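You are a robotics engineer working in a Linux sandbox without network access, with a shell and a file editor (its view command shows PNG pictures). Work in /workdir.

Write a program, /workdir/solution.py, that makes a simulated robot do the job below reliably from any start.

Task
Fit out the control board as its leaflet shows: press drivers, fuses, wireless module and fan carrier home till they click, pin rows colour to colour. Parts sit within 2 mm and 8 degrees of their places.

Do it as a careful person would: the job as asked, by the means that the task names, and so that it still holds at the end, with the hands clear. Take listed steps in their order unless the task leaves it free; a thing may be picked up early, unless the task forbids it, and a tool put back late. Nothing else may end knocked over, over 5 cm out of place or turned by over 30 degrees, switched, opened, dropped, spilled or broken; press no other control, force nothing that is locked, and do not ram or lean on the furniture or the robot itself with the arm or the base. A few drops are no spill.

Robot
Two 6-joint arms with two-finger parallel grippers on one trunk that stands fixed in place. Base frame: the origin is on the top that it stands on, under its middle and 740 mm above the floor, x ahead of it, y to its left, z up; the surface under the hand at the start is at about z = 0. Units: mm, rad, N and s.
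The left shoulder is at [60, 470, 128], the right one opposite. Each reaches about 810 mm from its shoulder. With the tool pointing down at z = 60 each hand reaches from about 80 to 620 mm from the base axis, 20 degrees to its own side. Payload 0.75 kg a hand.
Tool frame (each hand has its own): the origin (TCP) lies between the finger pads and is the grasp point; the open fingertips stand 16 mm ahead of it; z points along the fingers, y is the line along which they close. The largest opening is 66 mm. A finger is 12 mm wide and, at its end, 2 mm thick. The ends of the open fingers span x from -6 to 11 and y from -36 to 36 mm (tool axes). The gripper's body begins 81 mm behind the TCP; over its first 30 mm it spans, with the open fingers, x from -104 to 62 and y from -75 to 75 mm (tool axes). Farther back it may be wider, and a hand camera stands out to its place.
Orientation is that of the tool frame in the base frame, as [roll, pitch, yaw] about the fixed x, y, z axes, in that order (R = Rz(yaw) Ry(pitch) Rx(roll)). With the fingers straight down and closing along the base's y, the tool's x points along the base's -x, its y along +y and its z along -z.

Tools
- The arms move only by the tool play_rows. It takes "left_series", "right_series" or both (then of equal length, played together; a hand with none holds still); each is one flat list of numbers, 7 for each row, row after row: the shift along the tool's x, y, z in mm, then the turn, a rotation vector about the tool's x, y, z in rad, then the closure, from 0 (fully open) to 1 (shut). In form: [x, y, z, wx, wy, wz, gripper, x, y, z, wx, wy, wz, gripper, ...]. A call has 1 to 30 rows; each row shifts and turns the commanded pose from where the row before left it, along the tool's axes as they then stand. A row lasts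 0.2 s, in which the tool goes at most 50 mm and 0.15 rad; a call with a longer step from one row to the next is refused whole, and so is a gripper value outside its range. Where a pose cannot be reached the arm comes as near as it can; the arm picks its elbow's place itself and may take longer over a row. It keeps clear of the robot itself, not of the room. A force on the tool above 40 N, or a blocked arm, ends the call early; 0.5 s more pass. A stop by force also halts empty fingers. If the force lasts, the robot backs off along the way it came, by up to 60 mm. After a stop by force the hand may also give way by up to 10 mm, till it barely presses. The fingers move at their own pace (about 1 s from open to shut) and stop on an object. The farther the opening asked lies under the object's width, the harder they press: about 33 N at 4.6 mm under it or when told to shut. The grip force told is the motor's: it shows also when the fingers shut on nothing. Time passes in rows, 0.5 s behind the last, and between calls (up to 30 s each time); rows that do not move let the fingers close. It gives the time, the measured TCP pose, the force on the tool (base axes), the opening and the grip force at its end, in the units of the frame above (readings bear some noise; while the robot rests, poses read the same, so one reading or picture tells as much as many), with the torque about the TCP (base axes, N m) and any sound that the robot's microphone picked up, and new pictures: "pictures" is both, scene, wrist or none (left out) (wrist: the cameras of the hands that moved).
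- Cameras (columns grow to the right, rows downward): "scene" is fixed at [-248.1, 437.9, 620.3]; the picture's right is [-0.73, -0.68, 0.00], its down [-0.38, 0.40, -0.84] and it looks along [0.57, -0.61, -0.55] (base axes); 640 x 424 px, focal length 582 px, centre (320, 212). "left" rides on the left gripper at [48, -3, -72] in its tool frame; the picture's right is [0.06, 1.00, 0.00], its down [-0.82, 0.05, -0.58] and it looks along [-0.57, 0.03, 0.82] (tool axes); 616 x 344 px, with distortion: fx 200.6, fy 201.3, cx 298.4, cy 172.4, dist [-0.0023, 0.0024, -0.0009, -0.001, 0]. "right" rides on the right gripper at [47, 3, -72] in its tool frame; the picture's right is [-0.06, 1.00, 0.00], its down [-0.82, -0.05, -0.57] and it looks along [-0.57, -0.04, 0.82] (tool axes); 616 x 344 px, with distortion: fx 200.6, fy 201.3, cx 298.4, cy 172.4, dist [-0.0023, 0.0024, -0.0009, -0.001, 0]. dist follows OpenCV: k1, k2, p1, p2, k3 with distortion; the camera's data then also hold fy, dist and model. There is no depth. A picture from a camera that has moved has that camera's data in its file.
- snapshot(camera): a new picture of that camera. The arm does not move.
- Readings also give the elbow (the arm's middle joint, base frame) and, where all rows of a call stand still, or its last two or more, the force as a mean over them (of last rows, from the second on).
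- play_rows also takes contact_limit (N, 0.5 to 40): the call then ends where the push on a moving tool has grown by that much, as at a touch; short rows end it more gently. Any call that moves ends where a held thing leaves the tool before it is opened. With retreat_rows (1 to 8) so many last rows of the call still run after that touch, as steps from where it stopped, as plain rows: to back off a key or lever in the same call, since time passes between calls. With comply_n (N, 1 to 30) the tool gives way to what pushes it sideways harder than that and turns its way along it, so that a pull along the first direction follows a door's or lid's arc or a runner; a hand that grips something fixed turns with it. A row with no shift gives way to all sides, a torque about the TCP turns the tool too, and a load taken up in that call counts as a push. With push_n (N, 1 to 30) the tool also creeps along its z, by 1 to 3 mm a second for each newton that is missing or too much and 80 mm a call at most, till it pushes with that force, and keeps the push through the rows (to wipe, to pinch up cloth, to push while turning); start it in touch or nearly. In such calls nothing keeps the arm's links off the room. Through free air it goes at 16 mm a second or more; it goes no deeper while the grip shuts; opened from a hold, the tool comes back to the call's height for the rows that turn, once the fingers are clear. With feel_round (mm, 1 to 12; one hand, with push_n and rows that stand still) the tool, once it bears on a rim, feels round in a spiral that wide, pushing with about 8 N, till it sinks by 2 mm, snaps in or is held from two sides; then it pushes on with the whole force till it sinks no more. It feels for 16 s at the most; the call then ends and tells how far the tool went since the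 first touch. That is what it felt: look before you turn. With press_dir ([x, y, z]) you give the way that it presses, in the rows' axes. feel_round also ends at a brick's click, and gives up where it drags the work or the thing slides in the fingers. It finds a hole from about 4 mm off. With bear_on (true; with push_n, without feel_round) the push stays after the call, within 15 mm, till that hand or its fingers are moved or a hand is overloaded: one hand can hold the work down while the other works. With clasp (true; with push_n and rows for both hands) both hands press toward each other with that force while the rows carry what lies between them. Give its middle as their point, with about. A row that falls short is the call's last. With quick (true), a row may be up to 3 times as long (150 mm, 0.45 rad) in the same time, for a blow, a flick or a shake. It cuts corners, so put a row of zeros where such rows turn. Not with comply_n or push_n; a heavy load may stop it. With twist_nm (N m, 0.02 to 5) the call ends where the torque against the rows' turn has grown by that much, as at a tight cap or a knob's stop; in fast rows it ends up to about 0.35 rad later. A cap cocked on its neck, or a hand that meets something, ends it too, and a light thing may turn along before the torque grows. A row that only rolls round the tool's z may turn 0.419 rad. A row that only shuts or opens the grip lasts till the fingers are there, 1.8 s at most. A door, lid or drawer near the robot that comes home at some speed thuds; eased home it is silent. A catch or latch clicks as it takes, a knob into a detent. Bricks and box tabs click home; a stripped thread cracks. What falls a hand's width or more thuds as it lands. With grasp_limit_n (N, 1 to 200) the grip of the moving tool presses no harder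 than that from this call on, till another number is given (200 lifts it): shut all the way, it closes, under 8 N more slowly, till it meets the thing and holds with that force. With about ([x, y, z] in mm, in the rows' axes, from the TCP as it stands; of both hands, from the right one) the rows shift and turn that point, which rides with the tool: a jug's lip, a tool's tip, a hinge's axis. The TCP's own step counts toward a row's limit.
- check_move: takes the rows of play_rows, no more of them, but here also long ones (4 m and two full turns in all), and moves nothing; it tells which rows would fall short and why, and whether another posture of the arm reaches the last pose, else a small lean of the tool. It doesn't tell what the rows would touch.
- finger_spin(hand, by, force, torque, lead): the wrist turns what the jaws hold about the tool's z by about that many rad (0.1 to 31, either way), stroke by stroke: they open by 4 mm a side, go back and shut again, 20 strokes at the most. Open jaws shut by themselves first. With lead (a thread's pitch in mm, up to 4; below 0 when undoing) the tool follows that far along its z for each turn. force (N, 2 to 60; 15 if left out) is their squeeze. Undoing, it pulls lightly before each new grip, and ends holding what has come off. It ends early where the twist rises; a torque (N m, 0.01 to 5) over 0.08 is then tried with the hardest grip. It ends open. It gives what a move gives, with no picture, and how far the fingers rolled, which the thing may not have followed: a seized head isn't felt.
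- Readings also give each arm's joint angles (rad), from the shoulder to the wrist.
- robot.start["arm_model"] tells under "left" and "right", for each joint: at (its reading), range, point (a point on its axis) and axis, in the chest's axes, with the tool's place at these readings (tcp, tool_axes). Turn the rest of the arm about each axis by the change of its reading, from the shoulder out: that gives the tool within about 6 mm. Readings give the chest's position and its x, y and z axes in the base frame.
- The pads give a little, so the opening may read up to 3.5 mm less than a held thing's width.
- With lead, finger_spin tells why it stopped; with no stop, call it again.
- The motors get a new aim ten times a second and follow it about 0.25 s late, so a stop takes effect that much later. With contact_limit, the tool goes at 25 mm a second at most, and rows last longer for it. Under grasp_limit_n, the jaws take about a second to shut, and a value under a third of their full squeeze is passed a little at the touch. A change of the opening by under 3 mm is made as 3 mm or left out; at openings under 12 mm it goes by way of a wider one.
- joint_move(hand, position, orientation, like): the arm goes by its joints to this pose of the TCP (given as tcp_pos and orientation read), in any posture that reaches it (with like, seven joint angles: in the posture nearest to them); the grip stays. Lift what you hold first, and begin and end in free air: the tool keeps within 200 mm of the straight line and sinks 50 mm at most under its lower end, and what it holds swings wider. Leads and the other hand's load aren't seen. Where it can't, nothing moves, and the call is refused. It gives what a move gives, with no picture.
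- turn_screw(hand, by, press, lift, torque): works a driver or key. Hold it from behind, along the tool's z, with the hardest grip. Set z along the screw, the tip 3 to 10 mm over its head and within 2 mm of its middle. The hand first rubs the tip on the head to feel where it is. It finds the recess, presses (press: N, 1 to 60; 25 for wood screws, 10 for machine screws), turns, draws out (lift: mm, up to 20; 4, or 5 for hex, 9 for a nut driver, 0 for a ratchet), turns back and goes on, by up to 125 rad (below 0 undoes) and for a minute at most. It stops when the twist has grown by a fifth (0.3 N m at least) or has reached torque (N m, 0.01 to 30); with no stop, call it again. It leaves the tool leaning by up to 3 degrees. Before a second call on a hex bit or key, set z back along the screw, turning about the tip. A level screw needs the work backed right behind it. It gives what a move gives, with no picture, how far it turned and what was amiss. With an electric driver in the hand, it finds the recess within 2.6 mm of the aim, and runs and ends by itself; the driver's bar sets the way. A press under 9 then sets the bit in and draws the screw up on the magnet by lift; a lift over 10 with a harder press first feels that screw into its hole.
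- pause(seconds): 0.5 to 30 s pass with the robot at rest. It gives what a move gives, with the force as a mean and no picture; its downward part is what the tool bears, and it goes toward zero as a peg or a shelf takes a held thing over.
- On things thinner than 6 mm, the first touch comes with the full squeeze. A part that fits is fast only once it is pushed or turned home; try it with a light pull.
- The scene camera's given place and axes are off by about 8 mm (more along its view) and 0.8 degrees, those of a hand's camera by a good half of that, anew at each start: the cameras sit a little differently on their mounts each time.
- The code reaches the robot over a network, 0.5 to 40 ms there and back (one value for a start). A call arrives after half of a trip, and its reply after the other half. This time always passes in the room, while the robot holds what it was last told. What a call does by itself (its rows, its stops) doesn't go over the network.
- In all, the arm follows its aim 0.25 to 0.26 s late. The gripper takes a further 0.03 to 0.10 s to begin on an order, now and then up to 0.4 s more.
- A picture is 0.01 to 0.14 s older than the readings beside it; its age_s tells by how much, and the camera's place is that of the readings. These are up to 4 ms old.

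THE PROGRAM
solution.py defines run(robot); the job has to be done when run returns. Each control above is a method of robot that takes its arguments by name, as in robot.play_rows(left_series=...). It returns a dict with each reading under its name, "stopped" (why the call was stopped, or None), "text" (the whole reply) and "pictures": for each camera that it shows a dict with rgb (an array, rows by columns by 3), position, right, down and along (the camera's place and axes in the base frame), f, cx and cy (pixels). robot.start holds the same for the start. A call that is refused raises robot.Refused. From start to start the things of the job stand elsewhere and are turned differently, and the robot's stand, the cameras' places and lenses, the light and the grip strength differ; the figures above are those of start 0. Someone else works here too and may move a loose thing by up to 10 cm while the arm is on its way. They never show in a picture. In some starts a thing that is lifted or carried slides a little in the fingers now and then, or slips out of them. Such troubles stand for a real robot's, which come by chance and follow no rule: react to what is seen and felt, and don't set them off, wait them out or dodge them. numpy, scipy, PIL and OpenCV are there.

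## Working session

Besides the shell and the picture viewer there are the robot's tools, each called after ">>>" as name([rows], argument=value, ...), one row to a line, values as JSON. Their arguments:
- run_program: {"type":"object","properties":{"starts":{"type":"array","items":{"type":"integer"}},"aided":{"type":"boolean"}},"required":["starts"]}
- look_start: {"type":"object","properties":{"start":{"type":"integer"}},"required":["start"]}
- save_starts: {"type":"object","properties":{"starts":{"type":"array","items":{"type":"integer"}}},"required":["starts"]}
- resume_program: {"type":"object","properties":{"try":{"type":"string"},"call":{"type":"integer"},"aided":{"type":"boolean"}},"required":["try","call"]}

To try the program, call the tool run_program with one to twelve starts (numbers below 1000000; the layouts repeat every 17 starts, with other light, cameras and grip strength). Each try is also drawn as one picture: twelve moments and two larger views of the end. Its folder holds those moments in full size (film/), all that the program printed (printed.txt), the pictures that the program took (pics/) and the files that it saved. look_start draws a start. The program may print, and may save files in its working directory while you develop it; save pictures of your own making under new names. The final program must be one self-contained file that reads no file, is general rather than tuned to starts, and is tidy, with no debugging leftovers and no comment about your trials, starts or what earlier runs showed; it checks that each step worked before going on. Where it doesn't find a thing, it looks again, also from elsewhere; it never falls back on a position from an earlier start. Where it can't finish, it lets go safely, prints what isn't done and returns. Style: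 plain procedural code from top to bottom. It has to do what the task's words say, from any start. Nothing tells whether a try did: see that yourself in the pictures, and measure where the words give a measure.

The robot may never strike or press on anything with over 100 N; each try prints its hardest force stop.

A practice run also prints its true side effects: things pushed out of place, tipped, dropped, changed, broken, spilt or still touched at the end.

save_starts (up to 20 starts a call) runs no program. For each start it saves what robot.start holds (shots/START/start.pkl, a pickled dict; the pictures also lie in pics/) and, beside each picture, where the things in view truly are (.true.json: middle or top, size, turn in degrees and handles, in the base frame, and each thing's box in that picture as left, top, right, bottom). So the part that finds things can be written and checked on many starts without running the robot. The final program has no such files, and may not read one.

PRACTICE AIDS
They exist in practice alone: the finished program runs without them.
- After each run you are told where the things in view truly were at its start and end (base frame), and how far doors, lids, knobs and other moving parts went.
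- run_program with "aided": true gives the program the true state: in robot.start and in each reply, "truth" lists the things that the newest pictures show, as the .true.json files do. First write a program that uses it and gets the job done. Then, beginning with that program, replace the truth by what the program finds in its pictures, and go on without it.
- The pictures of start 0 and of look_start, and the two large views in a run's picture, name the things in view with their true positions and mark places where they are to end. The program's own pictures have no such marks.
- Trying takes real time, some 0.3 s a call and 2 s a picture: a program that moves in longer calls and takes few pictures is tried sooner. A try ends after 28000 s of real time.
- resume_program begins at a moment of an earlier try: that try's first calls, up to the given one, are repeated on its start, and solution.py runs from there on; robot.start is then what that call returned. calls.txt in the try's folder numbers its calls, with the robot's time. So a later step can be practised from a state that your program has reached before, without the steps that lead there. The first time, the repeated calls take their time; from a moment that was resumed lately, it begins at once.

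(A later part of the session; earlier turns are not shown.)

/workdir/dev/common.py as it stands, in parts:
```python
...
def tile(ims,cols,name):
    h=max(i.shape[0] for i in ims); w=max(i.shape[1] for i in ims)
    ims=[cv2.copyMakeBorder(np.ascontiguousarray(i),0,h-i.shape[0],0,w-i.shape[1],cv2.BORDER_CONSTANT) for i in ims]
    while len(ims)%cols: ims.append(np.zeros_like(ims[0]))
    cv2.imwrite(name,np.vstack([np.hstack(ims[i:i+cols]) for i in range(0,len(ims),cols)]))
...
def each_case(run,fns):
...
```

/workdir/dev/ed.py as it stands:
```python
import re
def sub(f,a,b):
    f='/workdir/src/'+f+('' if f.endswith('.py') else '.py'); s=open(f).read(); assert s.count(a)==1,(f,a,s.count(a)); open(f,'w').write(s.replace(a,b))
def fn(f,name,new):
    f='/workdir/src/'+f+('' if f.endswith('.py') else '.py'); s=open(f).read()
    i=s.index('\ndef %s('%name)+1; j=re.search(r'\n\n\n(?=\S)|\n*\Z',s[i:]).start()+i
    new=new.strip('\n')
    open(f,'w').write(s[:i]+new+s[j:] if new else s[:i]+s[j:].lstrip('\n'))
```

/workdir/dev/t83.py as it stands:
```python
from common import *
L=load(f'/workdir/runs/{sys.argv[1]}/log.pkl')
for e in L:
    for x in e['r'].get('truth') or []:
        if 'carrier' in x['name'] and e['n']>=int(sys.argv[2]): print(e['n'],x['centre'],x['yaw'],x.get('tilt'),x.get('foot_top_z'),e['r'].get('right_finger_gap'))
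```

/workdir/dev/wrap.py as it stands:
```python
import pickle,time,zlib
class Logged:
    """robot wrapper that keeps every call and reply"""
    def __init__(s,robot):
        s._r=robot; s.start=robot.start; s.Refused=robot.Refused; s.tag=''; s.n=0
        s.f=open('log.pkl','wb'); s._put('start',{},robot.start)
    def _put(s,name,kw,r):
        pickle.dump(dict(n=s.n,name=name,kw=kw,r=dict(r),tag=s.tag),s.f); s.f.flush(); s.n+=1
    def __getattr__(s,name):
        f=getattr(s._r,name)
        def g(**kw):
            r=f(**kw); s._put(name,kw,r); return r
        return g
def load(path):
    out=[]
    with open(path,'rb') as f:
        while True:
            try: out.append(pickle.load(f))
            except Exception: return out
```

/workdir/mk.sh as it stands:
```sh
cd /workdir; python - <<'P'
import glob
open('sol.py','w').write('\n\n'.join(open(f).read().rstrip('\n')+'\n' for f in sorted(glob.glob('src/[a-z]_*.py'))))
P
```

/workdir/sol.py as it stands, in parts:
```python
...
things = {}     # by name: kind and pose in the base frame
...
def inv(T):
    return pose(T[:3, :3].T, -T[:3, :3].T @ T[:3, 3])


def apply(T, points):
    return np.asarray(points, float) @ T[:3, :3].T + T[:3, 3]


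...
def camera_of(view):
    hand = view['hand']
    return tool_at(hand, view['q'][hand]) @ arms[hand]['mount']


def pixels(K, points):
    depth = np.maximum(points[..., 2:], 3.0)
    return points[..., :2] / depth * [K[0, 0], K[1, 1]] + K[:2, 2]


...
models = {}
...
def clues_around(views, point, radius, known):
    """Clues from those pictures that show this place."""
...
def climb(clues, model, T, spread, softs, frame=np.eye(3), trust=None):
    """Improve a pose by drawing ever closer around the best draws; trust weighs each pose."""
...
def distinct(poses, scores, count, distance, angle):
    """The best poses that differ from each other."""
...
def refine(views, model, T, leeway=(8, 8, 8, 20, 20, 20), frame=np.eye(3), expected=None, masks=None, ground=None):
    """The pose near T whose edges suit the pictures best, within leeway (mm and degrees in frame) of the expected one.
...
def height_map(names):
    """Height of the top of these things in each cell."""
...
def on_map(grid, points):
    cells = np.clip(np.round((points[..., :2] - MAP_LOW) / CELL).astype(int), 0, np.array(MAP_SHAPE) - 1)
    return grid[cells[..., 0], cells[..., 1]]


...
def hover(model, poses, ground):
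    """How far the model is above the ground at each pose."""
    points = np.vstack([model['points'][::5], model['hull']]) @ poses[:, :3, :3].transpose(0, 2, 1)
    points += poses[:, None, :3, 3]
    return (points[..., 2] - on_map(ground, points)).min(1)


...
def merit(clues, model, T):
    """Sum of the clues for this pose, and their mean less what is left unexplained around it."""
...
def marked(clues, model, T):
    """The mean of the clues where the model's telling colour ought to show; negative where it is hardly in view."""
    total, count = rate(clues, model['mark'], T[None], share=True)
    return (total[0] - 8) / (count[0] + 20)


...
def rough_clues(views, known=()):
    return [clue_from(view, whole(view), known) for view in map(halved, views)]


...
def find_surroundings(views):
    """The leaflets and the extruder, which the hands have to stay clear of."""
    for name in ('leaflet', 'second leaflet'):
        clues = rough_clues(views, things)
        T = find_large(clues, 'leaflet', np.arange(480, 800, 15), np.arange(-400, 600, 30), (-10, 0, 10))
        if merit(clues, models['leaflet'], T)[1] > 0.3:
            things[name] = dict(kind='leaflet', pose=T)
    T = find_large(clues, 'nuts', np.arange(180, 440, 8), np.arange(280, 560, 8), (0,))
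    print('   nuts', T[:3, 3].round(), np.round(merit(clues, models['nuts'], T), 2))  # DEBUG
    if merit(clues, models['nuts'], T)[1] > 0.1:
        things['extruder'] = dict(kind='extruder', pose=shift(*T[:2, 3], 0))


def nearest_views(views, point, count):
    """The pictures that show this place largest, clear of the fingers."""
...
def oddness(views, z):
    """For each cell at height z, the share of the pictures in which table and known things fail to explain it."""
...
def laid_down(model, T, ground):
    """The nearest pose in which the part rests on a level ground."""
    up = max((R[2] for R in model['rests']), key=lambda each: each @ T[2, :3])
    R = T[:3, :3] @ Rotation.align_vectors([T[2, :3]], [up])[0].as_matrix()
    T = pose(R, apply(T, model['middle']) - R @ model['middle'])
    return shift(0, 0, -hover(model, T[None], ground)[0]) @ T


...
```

>>> resume_program(try="033_start185", call=379, aided=true)

```text
start 185: the program ran to its end; ended at 1166 s after 82 calls; force stops 0; side effects: none; picture: runs/036_start185/film.png
truly, at the start (base frame, mm): blue motor driver middle [325.0, 212.0, 7.0], turned -155.0 degrees; blue motor driver middle [155.0, 74.0, 7.0], turned -69.0 degrees; blue motor driver middle [241.0, -211.0, 7.0], turned -163.0 degrees; gold motor driver middle [425.0, 4.0, 7.0], turned -113.0 degrees; red fuse middle [426.0, 139.0, 3.0], turned 119.0 degrees; yellow fuse middle [243.0, 151.0, 3.0], turned -150.0 degrees; wireless module middle [418.0, -170.0, 7.0], turned -43.0 degrees; fan carrier middle [296.0, -374.0, 24.0], turned -99.0 degrees; spare gear middle [331.0, 284.0, 25.0], turned -90.0 degrees; board leaflet middle [598.0, -67.0, 133.0], turned -89.0 degrees; cover nut middle [331.0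, 428.0, 97.0], turned -90.0 degrees; extruder cover middle [331.0, 474.0, 85.0], turned -90.0 degrees; stripped gear middle [331.0, 463.0, 68.0], turned -84.0 degrees; cover nut middle [331.0, 518.0, 97.0], turned -90.0 degrees
truly, at the end (base frame, mm): blue motor driver middle [349.0, -110.0, 25.0], turned -90.0 degrees; blue motor driver middle [349.0, -75.0, 25.0], turned -90.0 degrees; red fuse middle [304.0, -74.0, 23.0], turned 90.0 degrees; yellow fuse middle [304.0, -110.0, 23.0], turned 90.0 degrees; wireless module middle [305.0, -172.0, 21.0], turned -90.0 degrees; fan carrier middle [349.0, -126.0, 32.0], turned 90.0 degrees; cover nut middle [331.0, 428.0, 97.0], turned -90.0 degrees; extruder cover middle [331.0, 474.0, 85.0], turned -90.0 degrees; spare gear middle [331.0, 284.0, 25.0], turned -90.0 degrees; stripped gear middle [331.0, 463.0, 68.0], turned -84.0 degrees; cover nut middle [331.0, 518.0, 97.0], turned -90.0 degrees
```

```bash
cd /workdir; cut -c1-180 runs/036_start185/dev.txt | grep -v "  carrier \["
```

```text
== fan carrier 0 call 0 cpu 10
   grip right move 1 1.0 5 [ 0.63 -0.32 -0.7 ] [ 385. -274.   39.]
   relocate fan carrier [ 1.2 -0.6  1.5 -0.2 -1.1 -0.1] 0.68
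   grip right move 1 1.1 5 [ 0.62 -0.32 -0.72] [ 463. -124.   38.]
   relocate fan carrier [-0.8  0.4  0.9  0.   0.1  0.1] 0.67
   at [ 0.14  0.09 -0.24  0.01 -0.    0.  ] [-0.8 -2.9  2.2]
   gap right 11.0 11.8 33.0 [-0.2 -1.5  2.5]
   set down right [ 339. -398.   22.] [-0.61  0.35 -0.71]
   relocate fan carrier [ 1.   0.5  0.3 -0.3 -0.4  0.4] 0.59
   grip right move 1 2.7 5 [ 0.61 -0.35 -0.71] [ 299. -376.   41.]
   relocate fan carrier [-0.3 -0.8  0.3  0.3  0.4 -0.4] 0.71
   grip right move 1 2.8 5 [ 0.61 -0.35 -0.71] [ 299. -375.   41.]
   relocate fan carrier [-0.3 -0.2  0.2 -0.   0.1  0. ] 0.71
   at [-0.63  0.17  0.42  0.01 -0.01  0.01] [-1.2 -5.4  0.2]
   gap right 39.1 39.8 32.9 [-3.  -5.4 -0.3]
   set down right [ 325. -390.    8.] [-0.7   0.   -0.71]
   relocate fan carrier [ 0.6 -1.8 -0.2 -0.3 -1.6 -0.1] 0.68
   grip right seat 0 0.0 5 [-0.03  0.01 -1.  ] [ 326. -385.   55.]
   relocate fan carrier [ 0.1 -0.1 -0.   0.2  0.5 -0.1] 0.7
   grip right seat 0 0.0 5 [-0.02  0.   -1.  ] [ 325. -385.   55.]
   relocate fan carrier [ 0.   0.2 -0.2 -0.1  0.   0.1] 0.7
   at [ 0.27  0.22  0.42 -0.   -0.    0.  ] [-5.2 -2.7 -3. ]
   gap right 39.1 39.8 32.7 [-7.5 -2.5 -0.1]
   STOPPED right stopped in row 5 (right hand): the held thing left the tool; the commanded pose is now the measured one 0.0 [2.3 0.5 1.2]
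fan carrier: it slipped from the right hand
== fan carrier 1 call 54 cpu 33
   grip right seat 0 0.0 5 [-0.06 -0.23 -0.97] [ 320. -384.   66.]
   relocate fan carrier [  2.2   5.7 -10.4  13.5  -3.    0.3] 0.72
   grip right seat 0 0.5 5 [-0.02  0.   -1.  ] [ 319. -392.   55.]
   relocate fan carrier [ 0.3  0.5 -0.2  0.1  0.   0.1] 0.7
   at [ 0.24  0.04  0.25 -0.    0.    0.  ] [1.5 1.  3.9]
   gap right 39.1 39.8 33.2 [0.7 0.  6.8]
   load right [-0.   0.  -0.5] [-0.1 -0.3 -0.2] gap 39.1
   load right [ 0. -0. -0.] [-0.1  0.3  0. ] gap 39.1
   over [-0.5   0.66  8.62  0.23  0.18  0.18]
   HEARD ['heard: snap']
   STOPPED right stopped in row 5 (right hand): it sank and bears again, or is held from two sides; the commanded pose is now the measured one 39.1 [2.9 3.  2.5]
   push 20 ['h: [0.0, -0.7, -7.6]'] [2.9 3.  2.5] 39.1
   now [-1.02 -0.47 -0.04 -1.39  1.12  0.1 ]
unfinished []
cpu 47 mem 263
```

```bash
cd /workdir/dev; grep -A6 "== fan carrier 1" ../runs/036_start185/dev.txt; python t83.py 036_start185 50 | head -20; (python t81.py 0 019,020,021,024,028,031,032 2 v > o0.txt & python t81.py 1 019,020,021,024,028,031,032 2 v > o1.txt; wait) 2>&1; cat o0.txt o1.txt | grep -c OK; cat o0.txt o1.txt | grep -v " OK "; cat o0.txt o1.txt | grep " OK " | awk '{print $12-$8}' | sort -n | uniq -c
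```

```text
== fan carrier 1 call 54 cpu 33
   carrier [ 318. -388.   35.] 14 1439 0.65
   carrier [ 318. -387.   55.] 174 1190 0.57
   carrier [ 313. -465.   54.] 140 -1199 -0.58
   carrier [ 306. -386.   65.] 122 1186 0.53
   carrier [ 317. -489.   50.] 152 -1018 -0.57
   grip right seat 0 0.0 5 [-0.06 -0.23 -0.97] [ 320. -384.   66.]
50 [321.0, -390.0, 24.0] -90.0 0 [0.0, 48.0] 50.9
51 [321.0, -390.0, 24.0] -90.0 0 [0.0, 48.0] 50.9
52 [321.0, -390.0, 24.0] -90.0 0 [0.0, 48.0] 39.1
53 [315.0, -390.0, 24.0] -88.0 0 [0.0, 48.0] 0.0
54 [315.0, -390.0, 24.0] -88.0 0 [0.0, 48.0] 0.0
55 [315.0, -390.0, 24.0] -88.0 0 [0.0, 48.0] 0.0
56 [315.0, -390.0, 24.0] -88.0 0 [0.0, 48.0] 0.0
57 [315.0, -390.0, 24.0] -88.0 0 [0.0, 48.0] 0.0
58 [315.0, -390.0, 24.0] -88.0 0 [0.0, 48.0] 0.0
59 [315.0, -390.0, 24.0] -88.0 0 [0.0, 48.0] 0.0
60 [315.0, -390.0, 24.0] -88.0 0 [0.0, 48.0] 0.0
61 [315.0, -390.0, 24.0] -88.0 0 [0.0, 48.0] 0.0
62 [315.0, -390.0, 24.0] -88.0 0 [0.0, 48.0] 66.1
63 [315.0, -390.0, 24.0] -88.0 0 [0.0, 48.0] 66.1
64 [315.0, -390.0, 24.0] -88.0 0 [0.0, 48.0] 66.1
65 [315.0, -390.0, 24.0] -88.0 0 [0.0, 48.0] 66.1
66 [315.0, -390.0, 24.0] -88.0 0 [0.0, 48.0] 66.1
67 [315.0, -390.0, 24.0] -88.0 0 [0.0, 48.0] 66.1
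68 [315.0, -390.0, 24.0] -88.0 0 [0.0, 48.0] 66.1
69 [315.0, -390.0, 24.0] -88.0 0 [0.0, 48.0] 50.0
65
024_start22 402 10 BAD [289.0, -125.0, 45.0] 11 d 999 tilt 999 [-0.57, -0.58, -0.58, -0.58, -0.74] 3s
   carrier [ 390. -490.   44.] 36 -385 -0.57
   carrier [ 233. -534.   54.] 116 -1248 -0.58
   carrier [ 215. -512.   65.] 138 -1079 -0.58
   carrier [ 406. -534.   20.] 92 -466 -0.58
   carrier [ 361. -483.   60.] 158 -742 -0.74

024_start22 557 10 BAD [291.0, -125.0, 45.0] 12 d 999 tilt 999 [-0.55, -0.57, -0.57, -0.56, -0.56] 4s
   carrier [ 359. -518.   79.] 21 -2045 -0.55
   carrier [ 317. -497.   60.] 104 -2016 -0.57
   carrier [ 325. -515.   63.] 159 -2003 -0.57
   carrier [ 346. -532.   43.] 75 -1909 -0.56
   carrier [ 346. -543.   37.] 21 -1678 -0.56

032_start184 23 19 BAD [333.0, -482.0, 24.0] 0 d 42 tilt 147 [0.59, 0.63, 0.62, 0.52, 0.58] 6s
   carrier [ 325. -475.   50.] 37 1637 0.59
   carrier [ 325. -477.   53.] 27 1709 0.63
   carrier [ 325. -471.   63.] 147 1753 0.62
   carrier [ 325. -483.   47.] 166 1248 0.52
   carrier [ 313. -475.   60.] 122 1614 0.58

032_start184 271 11 BAD [333.0, -482.0, 24.0] 0 d 32 tilt 38 [0.69, 0.68, 0.63, 0.68, 0.68] 4s
   carrier [ 325. -474.   54.] 38 1667 0.69
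   carrier [ 325. -478.   53.] 159 1367 0.68
   carrier [ 325. -487.   53.] 160 1351 0.63
   carrier [ 326. -480.   44.] 26 1459 0.68
   carrier [ 319. -477.   52.] 136 1452 0.68

032_start184 316 11 BAD [323.0, -480.0, 24.0] 0 d 37 tilt 43 [0.67, 0.66, 0.62, 0.64, 0.65] 5s
   carrier [ 317. -469.   59.] 43 1825 0.67
   carrier [ 316. -478.   51.] 155 1450 0.66
   carrier [ 316. -479.   57.] 158 1390 0.62
   carrier [ 317. -477.   45.] 25 1417 0.64
   carrier [ 309. -474.   55.] 137 1451 0.65

019_start14 23 18 BAD [333.0, -482.0, 24.0] 0 d 32 tilt 32 [0.62, 0.64, 0.65, 0.61, 0.56] 5s
   carrier [ 325. -481.   39.] 27 1515 0.62
   carrier [ 323. -473.   53.] 32 1980 0.64
   carrier [ 325. -479.   50.] 158 1700 0.65
   carrier [ 313. -480.   49.] 123 1571 0.61
   carrier [ 325. -474.   54.] 165 1338 0.56

028_start172 379 21 BAD [466.0, -331.0, 24.0] 180 d 999 tilt 999 [-1.0, -1.09, -0.88, -1.01, -0.5] 11s
   carrier [ 489. -244.   68.] 155 -6570 -1.0
   carrier [ 490. -246.   69.] 156 -6559 -1.09
   carrier [ 491. -259.   36.] 13 -3971 -0.88
   carrier [ 480. -242.   60.] 111 -5665 -1.01
   carrier [ 504. -260.   28.] 74 -2739 -0.5

      3 -2
      2 -1
     19 0
     33 1
      6 2
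      2 3
```

```bash
cd /workdir/dev; cat > e8.py <<'EOF'
from ed import *
fn('e_find','follow_carrier','''
def follow_carrier(views, T, known, doubt=1):
    """The carrier's pose near T, and how well both the whole and its fan agree with the pictures.

    It lies level unless there is something under it."""
    model, ground = models['carrier'], height_map(known)
    clues = clues_around(views, apply(T, model['middle']), 120, known)
    free = on_map(ground, apply(T, 1.1 * model['points'])).max() > 1
    spread = doubt * np.array([5, 5, 5 * free, 4 * free, 4 * free, 3])
    T = climb(clues, model, T if free else laid_down(model, T, ground), spread, [3] * 2 * doubt + [1.5, 1.5, 1.5, 0])
    T = refine(views, model, T, (8, 8, 8, 20, 20, 20) if free else (8, 8, 2, 1, 1, 20))
    return T, min(merit(clues, model, T)[1], 2 * marked(clues, model, T))
''')
EOF
python e8.py; sh ../mk.sh; cat > t85.py <<'EOF'
from common import *
for c,args,L in each_case('024_start22',['find_loose_things']):
    if c['n']<400: continue
    views=args[0]; things.pop('fan carrier',None); print(list(things)); p=np.array([289,-125,45.]); ims=[]
    for v in nearest_views(views,p,3):
        uv=pixels(v['K'],apply(inv(camera_of(v)),p)).astype(int); lo=np.clip(uv-[130,100],0,[616-260,344-200]); 
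        ims.append(v['rgb'][lo[1]:lo[1]+200,lo[0]:lo[0]+260,::-1][::-1,::-1])
    for z in (15,31,50): ims.append(cv2.cvtColor((oddness(views,z)[100:300,150:410]*255).astype(np.uint8),cv2.COLOR_GRAY2BGR))
    tile(ims,3,'/workdir/v/a.png'); break
EOF
python t85.py;  (python t81.py 0 019_start14,032_start184,033,036 1 v > o0.txt & python t81.py 1 019_start14,032_start184,033,036 1 v > o1.txt; wait) 2>&1; cat o0.txt o1.txt | grep -c OK; cat o0.txt o1.txt | grep -v " OK "; grep "start14\|184\|036" o0.txt o1.txt
```

```text
['board', 'tray', 'leaflet', 'second leaflet', 'extruder', 'driver X', 'driver Y', 'driver Z', 'driver E', '10 A fuse', '20 A fuse', 'wireless module']
26
033_start190 451 19 BAD [338.0, -200.0, 33.0] 76 d 18 tilt 91 [0.35, -0.67, 0.1, 0.42, -1.64] 8s
   carrier [ 329. -198.   52.] 83 1552 0.35
   carrier [ 330. -202.   38.] 101 -993 -0.67
   carrier [ 327. -200.   44.] 23 243 0.1
   carrier [ 328. -199.   47.] 91 1992 0.42
   carrier [310. 310.  22.] 88 531 -1.64

033_start190 530 20 BAD [219.0, -283.0, 26.0] 173 d 139 tilt 76 [0.19, 0.5, -0.37, -0.41, -1.34] 8s
   carrier [ 543. -173.   39.] 8 607 0.19
   carrier [ 330. -200.   33.] 76 3411 0.5
   carrier [ 529. -187.   45.] 95 -1201 -0.37
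   carrier [ 546. -167.   44.] 169 -983 -0.41
   carrier [ 439. -189.   39.] 156 -3866 -1.34

o0.txt:019_start14 23 18 OK  [333.0, -482.0, 24.0] 0 d 7 tilt 0 [0.73, 0.7, 0.34, 0.5, -0.61] 5s
o0.txt:036_start185 14 11 OK  [435.0, -208.0, 24.0] 180 d 3 tilt 179 [0.78, 0.14, -0.21, 0.75, 0.28] 6s
o0.txt:036_start185 68 11 OK  [315.0, -390.0, 24.0] 0 d 4 tilt 1 [0.73, 0.6, -0.6, -0.27, -0.6] 4s
o1.txt:032_start184 23 19 OK  [333.0, -482.0, 24.0] 0 d 7 tilt 0 [0.75, 0.74, -0.23, -0.5, -0.19] 5s
o1.txt:032_start184 316 11 OK  [323.0, -480.0, 24.0] 0 d 7 tilt 1 [0.76, 0.53, 0.54, 0.75, 0.49] 4s
```

View /workdir/v/a.png

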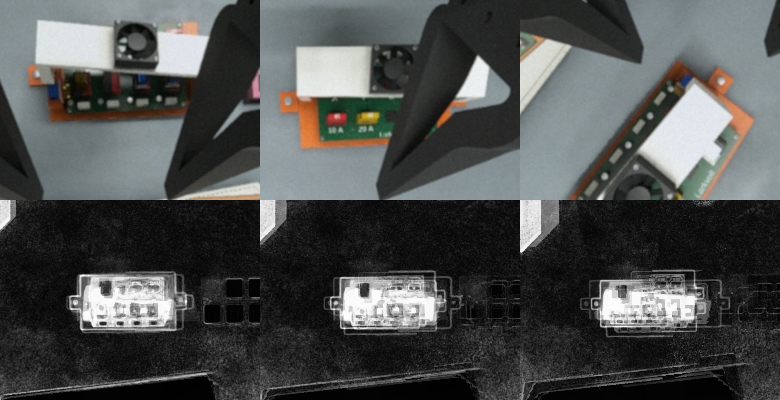

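```bash
cd /workdir/dev; cat > e9.py <<'EOF'
from ed import *
sub('e_find','''    clues = rough_clues(views, things)
    for start in distinct(poses, rate''','''    poses[:, 2, 3] -= 0.7 * np.clip(hover(model, poses, height_map(things)), -40, 0)
    clues = rough_clues(views, things)
    for start in distinct(poses, rate''')
EOF
python e9.py; sh ../mk.sh;  (python t81.py 0 024_start22,028_start172,033 2 v > o0.txt & python t81.py 1 024_start22,028_start172,033 2 v > o1.txt; wait) 2>&1; cat o0.txt o1.txt | grep -c OK; cat o0.txt o1.txt | grep -v " OK "; grep "start22\|190" o0.txt o1.txt
```

```text
44
024_start22 402 10 BAD [289.0, -125.0, 45.0] 11 d 415 tilt 179 [0.14, -0.58, -0.58, 0.39, -0.65] 4s
   carrier [ 292. -123.   45.] 11 187 0.14
   carrier [ 328. -496.   26.] 1 -412 -0.58
   carrier [ 221. -559.   20.] 90 -886 -0.58
   carrier [ 153. -517.   22.] 179 393 0.39
   carrier [ 380. -529.   21.] 90 -643 -0.65

024_start22 557 10 BAD [291.0, -125.0, 45.0] 12 d 999 tilt 999 [-0.57, -0.58, -0.58, -0.57, 0.19] 4s
   carrier [ 340. -574.   23.] 0 -1218 -0.57
   carrier [ 313. -544.   22.] 90 -1605 -0.58
   carrier [ 311. -556.   25.] 180 -1465 -0.58
   carrier [ 325. -566.   23.] 90 -1277 -0.57
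   carrier [ 293. -124.   45.] 10 369 0.19

028_start172 379 21 BAD [466.0, -331.0, 24.0] 180 d 999 tilt 999 [-1.0, -0.87, -0.92, -0.77, -1.0] 12s
   carrier [ 489. -245.   67.] 155 -6771 -1.0
   carrier [ 500. -250.   23.] 0 -4015 -0.87
   carrier [ 493. -244.   67.] 158 -5938 -0.92
   carrier [ 495. -179.   73.] 174 -6432 -0.77
   carrier [ 502. -171.   54.] 14 -5687 -1.0

033_start190 451 19 BAD [338.0, -200.0, 33.0] 76 d 16 tilt 90 [0.34, -0.16, -0.32, 0.05, 0.39] 8s
   carrier [ 329. -199.   54.] 83 1466 0.34
   carrier [ 334. -196.   45.] 168 -161 -0.16
   carrier [ 322. -227.   66.] 93 -221 -0.32
   carrier [ 328. -199.   44.] 24 113 0.05
   carrier [ 327. -199.   45.] 90 1772 0.39

033_start190 530 20 BAD [219.0, -283.0, 26.0] 173 d 139 tilt 76 [-0.8, 0.5, -0.54, -0.3, -0.18] 6s
   carrier [ 522. -195.   70.] 29 -1878 -0.8
   carrier [ 330. -200.   33.] 76 3412 0.5
   carrier [ 518. -179.   67.] 98 -2510 -0.54
   carrier [ 513. -179.   67.] 155 -1551 -0.3
   carrier [ 532. -180.   59.] 102 -510 -0.18

o0.txt:024_start22 22 18 OK  [290.0, -353.0, 24.0] 0 d 5 tilt 0 [0.56, -0.1, 0.22, 0.1, 0.01] 6s
o0.txt:024_start22 402 10 BAD [289.0, -125.0, 45.0] 11 d 415 tilt 179 [0.14, -0.58, -0.58, 0.39, -0.65] 4s
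o0.txt:024_start22 427 10 OK  [289.0, -125.0, 45.0] 11 d 3 tilt 10 [0.34, 0.33, 0.14, 0.15, -0.58] 5s
o0.txt:024_start22 557 10 BAD [291.0, -125.0, 45.0] 12 d 999 tilt 999 [-0.57, -0.58, -0.58, -0.57, 0.19] 4s
o0.txt:024_start22 581 10 OK  [291.0, -125.0, 45.0] 12 d 2 tilt 10 [0.23, -0.58, -0.58, -0.58, -0.47] 4s
o1.txt:033_start190 23 19 OK  [387.0, -164.0, 24.0] 0 d 8 tilt 1 [0.74, 0.52, 0.48, 0.54, -0.9] 7s
o1.txt:033_start190 147 11 OK  [387.0, -164.0, 24.0] 0 d 8 tilt 1 [0.76, 0.57, 0.6, 0.39, -0.64] 4s
o1.txt:033_start190 442 11 OK  [338.0, -201.0, 39.0] 90 d 8 tilt 89 [0.55, -0.63, -0.1, -0.58, -0.5] 4s
o1.txt:033_start190 451 19 BAD [338.0, -200.0, 33.0] 76 d 16 tilt 90 [0.34, -0.16, -0.32, 0.05, 0.39] 8s
o1.txt:033_start190 467 11 OK  [338.0, -200.0, 33.0] 76 d 8 tilt 76 [0.5, -0.08, -0.58, -0.55, -1.12] 4s
o1.txt:033_start190 530 20 BAD [219.0, -283.0, 26.0] 173 d 139 tilt 76 [-0.8, 0.5, -0.54, -0.3, -0.18] 6s
o1.txt:033_start190 598 11 OK  [219.0, -283.0, 26.0] 173 d 8 tilt 174 [0.75, 0.22, 0.1, -0.01, 0.75] 5s
```

```bash
cd /workdir; ls; wc -l src/*.py; cat fin.sh mk.sh; cat src/e_find.py
```

```text
__pycache__
crop.py
dev
dev_solution.py
fin.sh
final.py
final_019.py
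final_022.py
lsheet.py
mk.sh
pics
res.sh
runs
sheet.py
shots
sol.py
solution.py
src
src_018
src_019
src_024
src_028
src_031
start0
v
  372 src/a_base.py
  104 src/b_models.py
  228 src/c_see.py
  262 src/d_fit.py
  251 src/e_find.py
  154 src/f_plan.py
  117 src/g_survey.py
  516 src/h_work.py
 2004 total
cd /workdir; sh mk.sh; grep -v '# DEBUG' sol.py > final.py; python -c "import final"
cd /workdir; python - <<'P'
import glob
open('sol.py','w').write('\n\n'.join(open(f).read().rstrip('\n')+'\n' for f in sorted(glob.glob('src/[a-z]_*.py'))))
P
# ---------------------------------------------------------------- the table as a map

CELL, MAP_LOW, MAP_SHAPE = 2.0, np.array([-120.0, -680.0]), (420, 680)
UNSEEN = 105.0      # height taken for what no picture shows to be lower


def height_map(names):
    """Height of the top of these things in each cell."""
    heights = np.zeros(MAP_SHAPE, np.float32)
    hulls = [corners for name in names for corners in apply(things[name]['pose'], corners_of(model_of(name)['boxes']))]
    for corners in sorted(hulls, key=lambda each: each[:, 2].max()):
        outline = cv2.convexHull(((corners[:, 1::-1] - MAP_LOW[::-1]) * 8 / CELL).astype(np.int32))
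        cv2.fillConvexPoly(heights, outline, float(corners[:, 2].max()), shift=3)
    return heights


def on_map(grid, points):
    cells = np.clip(np.round((points[..., :2] - MAP_LOW) / CELL).astype(int), 0, np.array(MAP_SHAPE) - 1)
    return grid[cells[..., 0], cells[..., 1]]


def from_above(view, image, z):
    """An image of this view laid on the map at height z."""
    plane = np.array([[0, CELL, MAP_LOW[0]], [CELL, 0, MAP_LOW[1]], [0, 0, z], [0, 0, 1]])
    H = view['K'] @ inv(camera_of(view))[:3] @ plane
    depth = H[2, 0] * np.arange(MAP_SHAPE[1]) + H[2, 1] * np.arange(MAP_SHAPE[0])[:, None] + H[2, 2]
    laid = cv2.warpPerspective(image.astype(np.float32), H, MAP_SHAPE[::-1], flags=cv2.INTER_LINEAR | cv2.WARP_INVERSE_MAP)
    return laid * (depth > 20)


def disc(radius):
    return cv2.getStructuringElement(cv2.MORPH_ELLIPSE, (2 * int(radius / CELL) + 1,) * 2)


def hover(model, poses, ground):
    """How far the model is above the ground at each pose."""
    points = np.vstack([model['points'][::5], model['hull']]) @ poses[:, :3, :3].transpose(0, 2, 1)
    points += poses[:, None, :3, 3]
    return (points[..., 2] - on_map(ground, points)).min(1)


def ground_map():
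    """Heights on which a loose part may rest, a little inside the edges of board and tray."""
    return cv2.erode(height_map(['board', 'tray']), disc(2))


def map_clutter(views):
    """Heights of all that is neither table nor a known thing: no picture shows the table behind it."""
    levels = [60, 45, 30, 20, 12, 6]
    free = np.zeros((len(levels),) + MAP_SHAPE, bool)
    for view in views:
        known = clear_of(view, things) == 0
        plain = blur(np.maximum(likeness(view, whole(view))[TABLE], known), 1.0) * unhidden(view)
        free |= np.array([from_above(view, plain, z) > 0.6 for z in levels])
    heights = np.full(MAP_SHAPE, UNSEEN, np.float32)
    for z, seen in zip(levels, free):
        heights[seen] = z if z > levels[-1] else 0
    link['clutter'] = cv2.morphologyEx(heights, cv2.MORPH_OPEN, disc(4))


# ---------------------------------------------------------------- finding the things

PARTS = ('blue', 'gold', 'red', 'yellow', 'module')


def merit(clues, model, T):
    """Sum of the clues for this pose, and their mean less what is left unexplained around it."""
    total, count = rate(clues, model, T[None], share=True)
    rims = [np.zeros(1)]
    for clue in clues:
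        outside = np.ones(clue['free'].shape, np.uint8)
        fill_hull(outside, clue['K'], apply(clue['to_camera'] @ T, model['hull']))
        away = cv2.distanceTransform(outside, cv2.DIST_L2, 3)
        rims.append(clue['maps'][TABLE][(away > 2) & (away < 7) & (clue['free'] > 0)])
    return total[0], total[0] / (count[0] + 30) + 0.5 * min(np.concatenate(rims).mean() + 0.25, 0)


def marked(clues, model, T):
    """The mean of the clues where the model's telling colour ought to show; negative where it is hardly in view."""
    total, count = rate(clues, model['mark'], T[None], share=True)
    return (total[0] - 8) / (count[0] + 20)


def middle_of(name):
    return apply(things[name]['pose'], model_of(name)['middle'])


def rough_clues(views, known=()):
    return [clue_from(view, whole(view), known) for view in map(halved, views)]


def find_large(clues, kind, xs, ys, yaws):
    """The best pose of a large thing that stands on the table."""
    model, poses = models[kind], spread_out(models[kind], [np.eye(3)], xs, ys, yaws)
    poses = distinct(poses, rate(clues, model, poses, 3, 16), 3, 40, 45)
    poses = np.array([climb(clues, model, T, [10, 10, 0.1, 0.1, 0.1, 8], [3, 3, 1.5, 1.5, 1.5]) for T in poses])
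    return poses[rate(clues, model, poses, 1.5).argmax()]


def find_surroundings(views):
    """The leaflets and the extruder, which the hands have to stay clear of."""
    for name in ('leaflet', 'second leaflet'):
        clues = rough_clues(views, things)
        T = find_large(clues, 'leaflet', np.arange(480, 800, 15), np.arange(-400, 600, 30), (-10, 0, 10))
        if merit(clues, models['leaflet'], T)[1] > 0.3:
            things[name] = dict(kind='leaflet', pose=T)
    T = find_large(clues, 'nuts', np.arange(180, 440, 8), np.arange(280, 560, 8), (0,))
    print('   nuts', T[:3, 3].round(), np.round(merit(clues, models['nuts'], T), 2))  # DEBUG
    if merit(clues, models['nuts'], T)[1] > 0.1:
        things['extruder'] = dict(kind='extruder', pose=shift(*T[:2, 3], 0))


def nearest_views(views, point, count):
    """The pictures that show this place largest, clear of the fingers."""
    def size(view):
        p = apply(inv(camera_of(view)), point)
        uv = (pixels(view['K'], p) + 12 * np.array([[1, 1], [1, -1], [-1, 1], [-1, -1]])).astype(np.float32)
        return cv2.remap(unhidden(view), uv[None], None, cv2.INTER_NEAREST).mean() * (p[2] > 30) / (p @ p)

    sizes = np.array([size(view) for view in views])
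    return [views[i] for i in np.argsort(sizes)[-count:] if sizes[i] > 0]


def oddness(views, z):
    """For each cell at height z, the share of the pictures in which table and known things fail to explain it."""
    odd, weights = np.zeros(MAP_SHAPE, np.float32), np.zeros(MAP_SHAPE, np.float32)
    for view in views:
        weight = unhidden(view) * (250 / np.linalg.norm(rays(view, whole(view), 1), axis=2) / camera_of(view)[2, 3]) ** 2
        strange = 1 - usualness(likeness(view, whole(view)), backdrop(view, whole(view), things))
        odd += from_above(view, strange * weight, z)
        weights += from_above(view, weight, z)
    return (odd + 0.03) / (weights + 0.06)


def find_carrier(views):
    """Look for bars of the carrier's size that stand out, and try on them each way in which it may lie."""
    model, odd, best = models['carrier'], blur(np.maximum(oddness(views, 31), oddness(views, 15)), 2.5), 0
    bars = spread_out(model, [np.eye(3)], np.arange(60, 560, 10), np.arange(-560, 400, 10), np.arange(0, 180, 10))
    lines = [on_map(odd, np.c_[np.full(9, x), spaced(9, 20), np.zeros(9), np.ones(9)] @ bars.transpose(0, 2, 1)).mean(1)
             for x in (-45, 0, 45)]
    bars = bars[np.argsort(np.maximum(lines[0], lines[2]) - lines[1])[:800]] @ shift(0, 0, -model['pins'])
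    poses = np.vstack([bars @ T for T in spread_out(model, model['rests'], [0], [0], [0])])
    poses[:, 2, 3] -= 0.7 * np.clip(hover(model, poses, height_map(things)), -40, 0)
    clues = rough_clues(views, things)
    for start in distinct(poses, rate(clues, model, poses, 3, 8), 5, 50, 60):
        near = nearest_views(views, apply(start, model['middle']), 4)
        T, quality = follow_carrier(near, start, others('fan carrier'), 2) if near else (start, 0)
        score = quality * rate(clues, model, T[None], 3)[0]
        print('   carrier', apply(T, model['middle']).round(), round(np.degrees(np.arccos(T[2, 2]))), round(score), round(quality, 2))  # DEBUG
        if quality > 0.2 and score > best:
            things['fan carrier'], best = dict(kind='carrier', pose=T), score


def follow_carrier(views, T, known, doubt=1):
    """The carrier's pose near T, and how well both the whole and its fan agree with the pictures.

    It lies level unless there is something under it."""
    model, ground = models['carrier'], height_map(known)
    clues = clues_around(views, apply(T, model['middle']), 120, known)
    free = on_map(ground, apply(T, 1.1 * model['points'])).max() > 1
    spread = doubt * np.array([5, 5, 5 * free, 4 * free, 4 * free, 3])
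    T = climb(clues, model, T if free else laid_down(model, T, ground), spread, [3] * 2 * doubt + [1.5, 1.5, 1.5, 0])
    T = refine(views, model, T, (8, 8, 8, 20, 20, 20) if free else (8, 8, 2, 1, 1, 20))
    return T, min(merit(clues, model, T)[1], 2 * marked(clues, model, T))


def odds_of(model, poses):
    """A factor up to 1 for each pose, the lower the less it is like a way in which the part rests."""
    off = np.degrees(np.arccos(np.clip(poses[:, 2, :3] @ np.array(model['rests'])[:, 2].T, -1, 1)))
    return np.array(model['odds'])[off.argmin(1)] - 0.008 * np.minimum(off.min(1), 15)


def first_guesses(clues, kind, point, ground, reach):
    """The best few resting poses near point, with the best for each way to rest, and the highest score."""
    model = models[kind]
    steps = spaced(2 * int(reach / 4) + 1, 4.0)
    poses = spread_out(model, model['rests'], point[0] + steps, point[1] + steps, np.arange(0, 360, 20))
    poses[:, 2, 3] -= np.minimum(hover(model, poses, ground), 0)
    scores = rate(clues, model, poses, 1.5, 4) * odds_of(model, poses)
    best = distinct(poses, scores, 6, 10, 35)
    for rest in np.split(np.arange(len(poses)), len(model['rests'])):
        T = poses[rest[scores[rest].argmax()]]
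        best += [] if any((T == U).all() for U in best) else [T]
    return best, scores.max()


def laid_down(model, T, ground):
    """The nearest pose in which the part rests on a level ground."""
    up = max((R[2] for R in model['rests']), key=lambda each: each @ T[2, :3])
    R = T[:3, :3] @ Rotation.align_vectors([T[2, :3]], [up])[0].as_matrix()
    T = pose(R, apply(T, model['middle']) - R @ model['middle'])
    return shift(0, 0, -hover(model, T[None], ground)[0]) @ T


def locate(views, clues, kind, guesses, ground, before=None):
    """The pose of a loose part, with its merit: from among these guesses or, rather, near where it was before."""
    def resting(poses):
        return -np.minimum((hover(model, poses, ground) / 0.8) ** 2, 25)

    def likely(poses):
        return resting(poses) / 2 + 100 * odds_of(model, poses)

    model, known, found = models[kind], [] if before is None else [before], []
    poses = np.array([climb(clues, model, T, [2, 2, 1.5, 8, 8, 10], [1.5] * 3 + [0] * 3, trust=likely) for T in guesses])
    scores = rate(clues, model, poses) * odds_of(model, poses)
    good = scores >= min(0.6 * scores.max(), scores.max())
    for T in distinct(poses[good], scores[good], 7, 4, 20) + known:
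        T = climb(clues, model, T, [1, 1, 1, 5, 5, 5], [0] * 5, trust=resting)
        level = climb(clues, model, laid_down(model, T, ground), [1.5, 1.5, 0, 0, 0, 4], [1.5, 0, 0, 0])
        found.append((refine(views, model, level, (8, 8, 0.7, 0.3, 0.3, 20)), 1.0))
        uneven = np.ptp(on_map(ground, apply(T, model['middle'] + 1.2 * (model['hull'] - model['middle'])))) > 1
        found.append((refine(views, model, T, ground=ground), 1.0 if uneven else 0.8))
    poses, odds = map(np.array, zip(*found))
    merits = np.array([merit(clues, model, T) for T in poses])
    odds *= odds_of(model, poses) + resting(poses) / 200
    odds += [0.04 * any(apart(T, U)[1] < 20 for U in known) for T in poses]
    best = (merits[:, 0] * odds ** np.sign(merits[:, 0]) - 0.35 * sum(mismatch(view, model, poses) for view in views)).argmax()
    link['found'] = (poses, merits, odds)  # DEBUG
    return poses[best], merits[best] + [0, min(marked(clues, model, poses[best]) + 0.1, 0)]


def odd_spots(views, count):
    """Places where something of a part's size stands out from the table and the known things."""
    low, high = (blur(odd ** 3, 2.5) - 1.4 * blur(odd ** 3, 9) for odd in (oddness(views, 9), oddness(views, 22)))
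    hidden = (link['clutter'] == UNSEEN) | (height_map(things) > 60)
    bulky = cv2.morphologyEx(link['clutter'], cv2.MORPH_OPEN, disc(20)) > 0
    odd = np.maximum(low, 0.9 * high) * (blur(hidden.astype(np.float32), 14) < 0.25) * ~bulky
    cells = np.argwhere((odd == cv2.dilate(odd, disc(12))) & (odd > 0.03))
    cells = cells[np.argsort(-odd[tuple(cells.T)])[:count]]
    return np.c_[cells * CELL + MAP_LOW, np.where(low > 0.9 * high, 9.0, 20.0)[tuple(cells.T)]]


def find_parts(views, wanted, least):
    """Give each of these names a part of its kind that matches the pictures at least this well."""
    known, ground, found = list(things), ground_map(), []
    map_clutter(views)
    for point in odd_spots(views, len(wanted) + 6):
        near = nearest_views(views, point, 3)
        clues = clues_around(near, point, 34, known)
        starts = {kind: first_guesses(clues, kind, point, ground, 5) for kind in PARTS}
        for kind in sorted(PARTS, key=lambda each: -starts[each][1])[:2]:
            if starts[kind][1] > 0:
                found.append((kind, *locate(near, clues, kind, starts[kind][0], ground)))
    taken = []
    for kind, T, (total, quality) in sorted(found, key=lambda each: -each[2][0] * abs(each[2][1])):
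        middle = apply(T, models[kind]['middle'])
        names = [name for name in wanted if name not in things and JOBS[name][0] == kind]
        if quality > least and all(np.linalg.norm(middle - other) > 12 for other in taken):
            taken.append(middle)
            things.update({name: dict(kind=kind, pose=T) for name in names[:1]})
    map_clutter(views)
```

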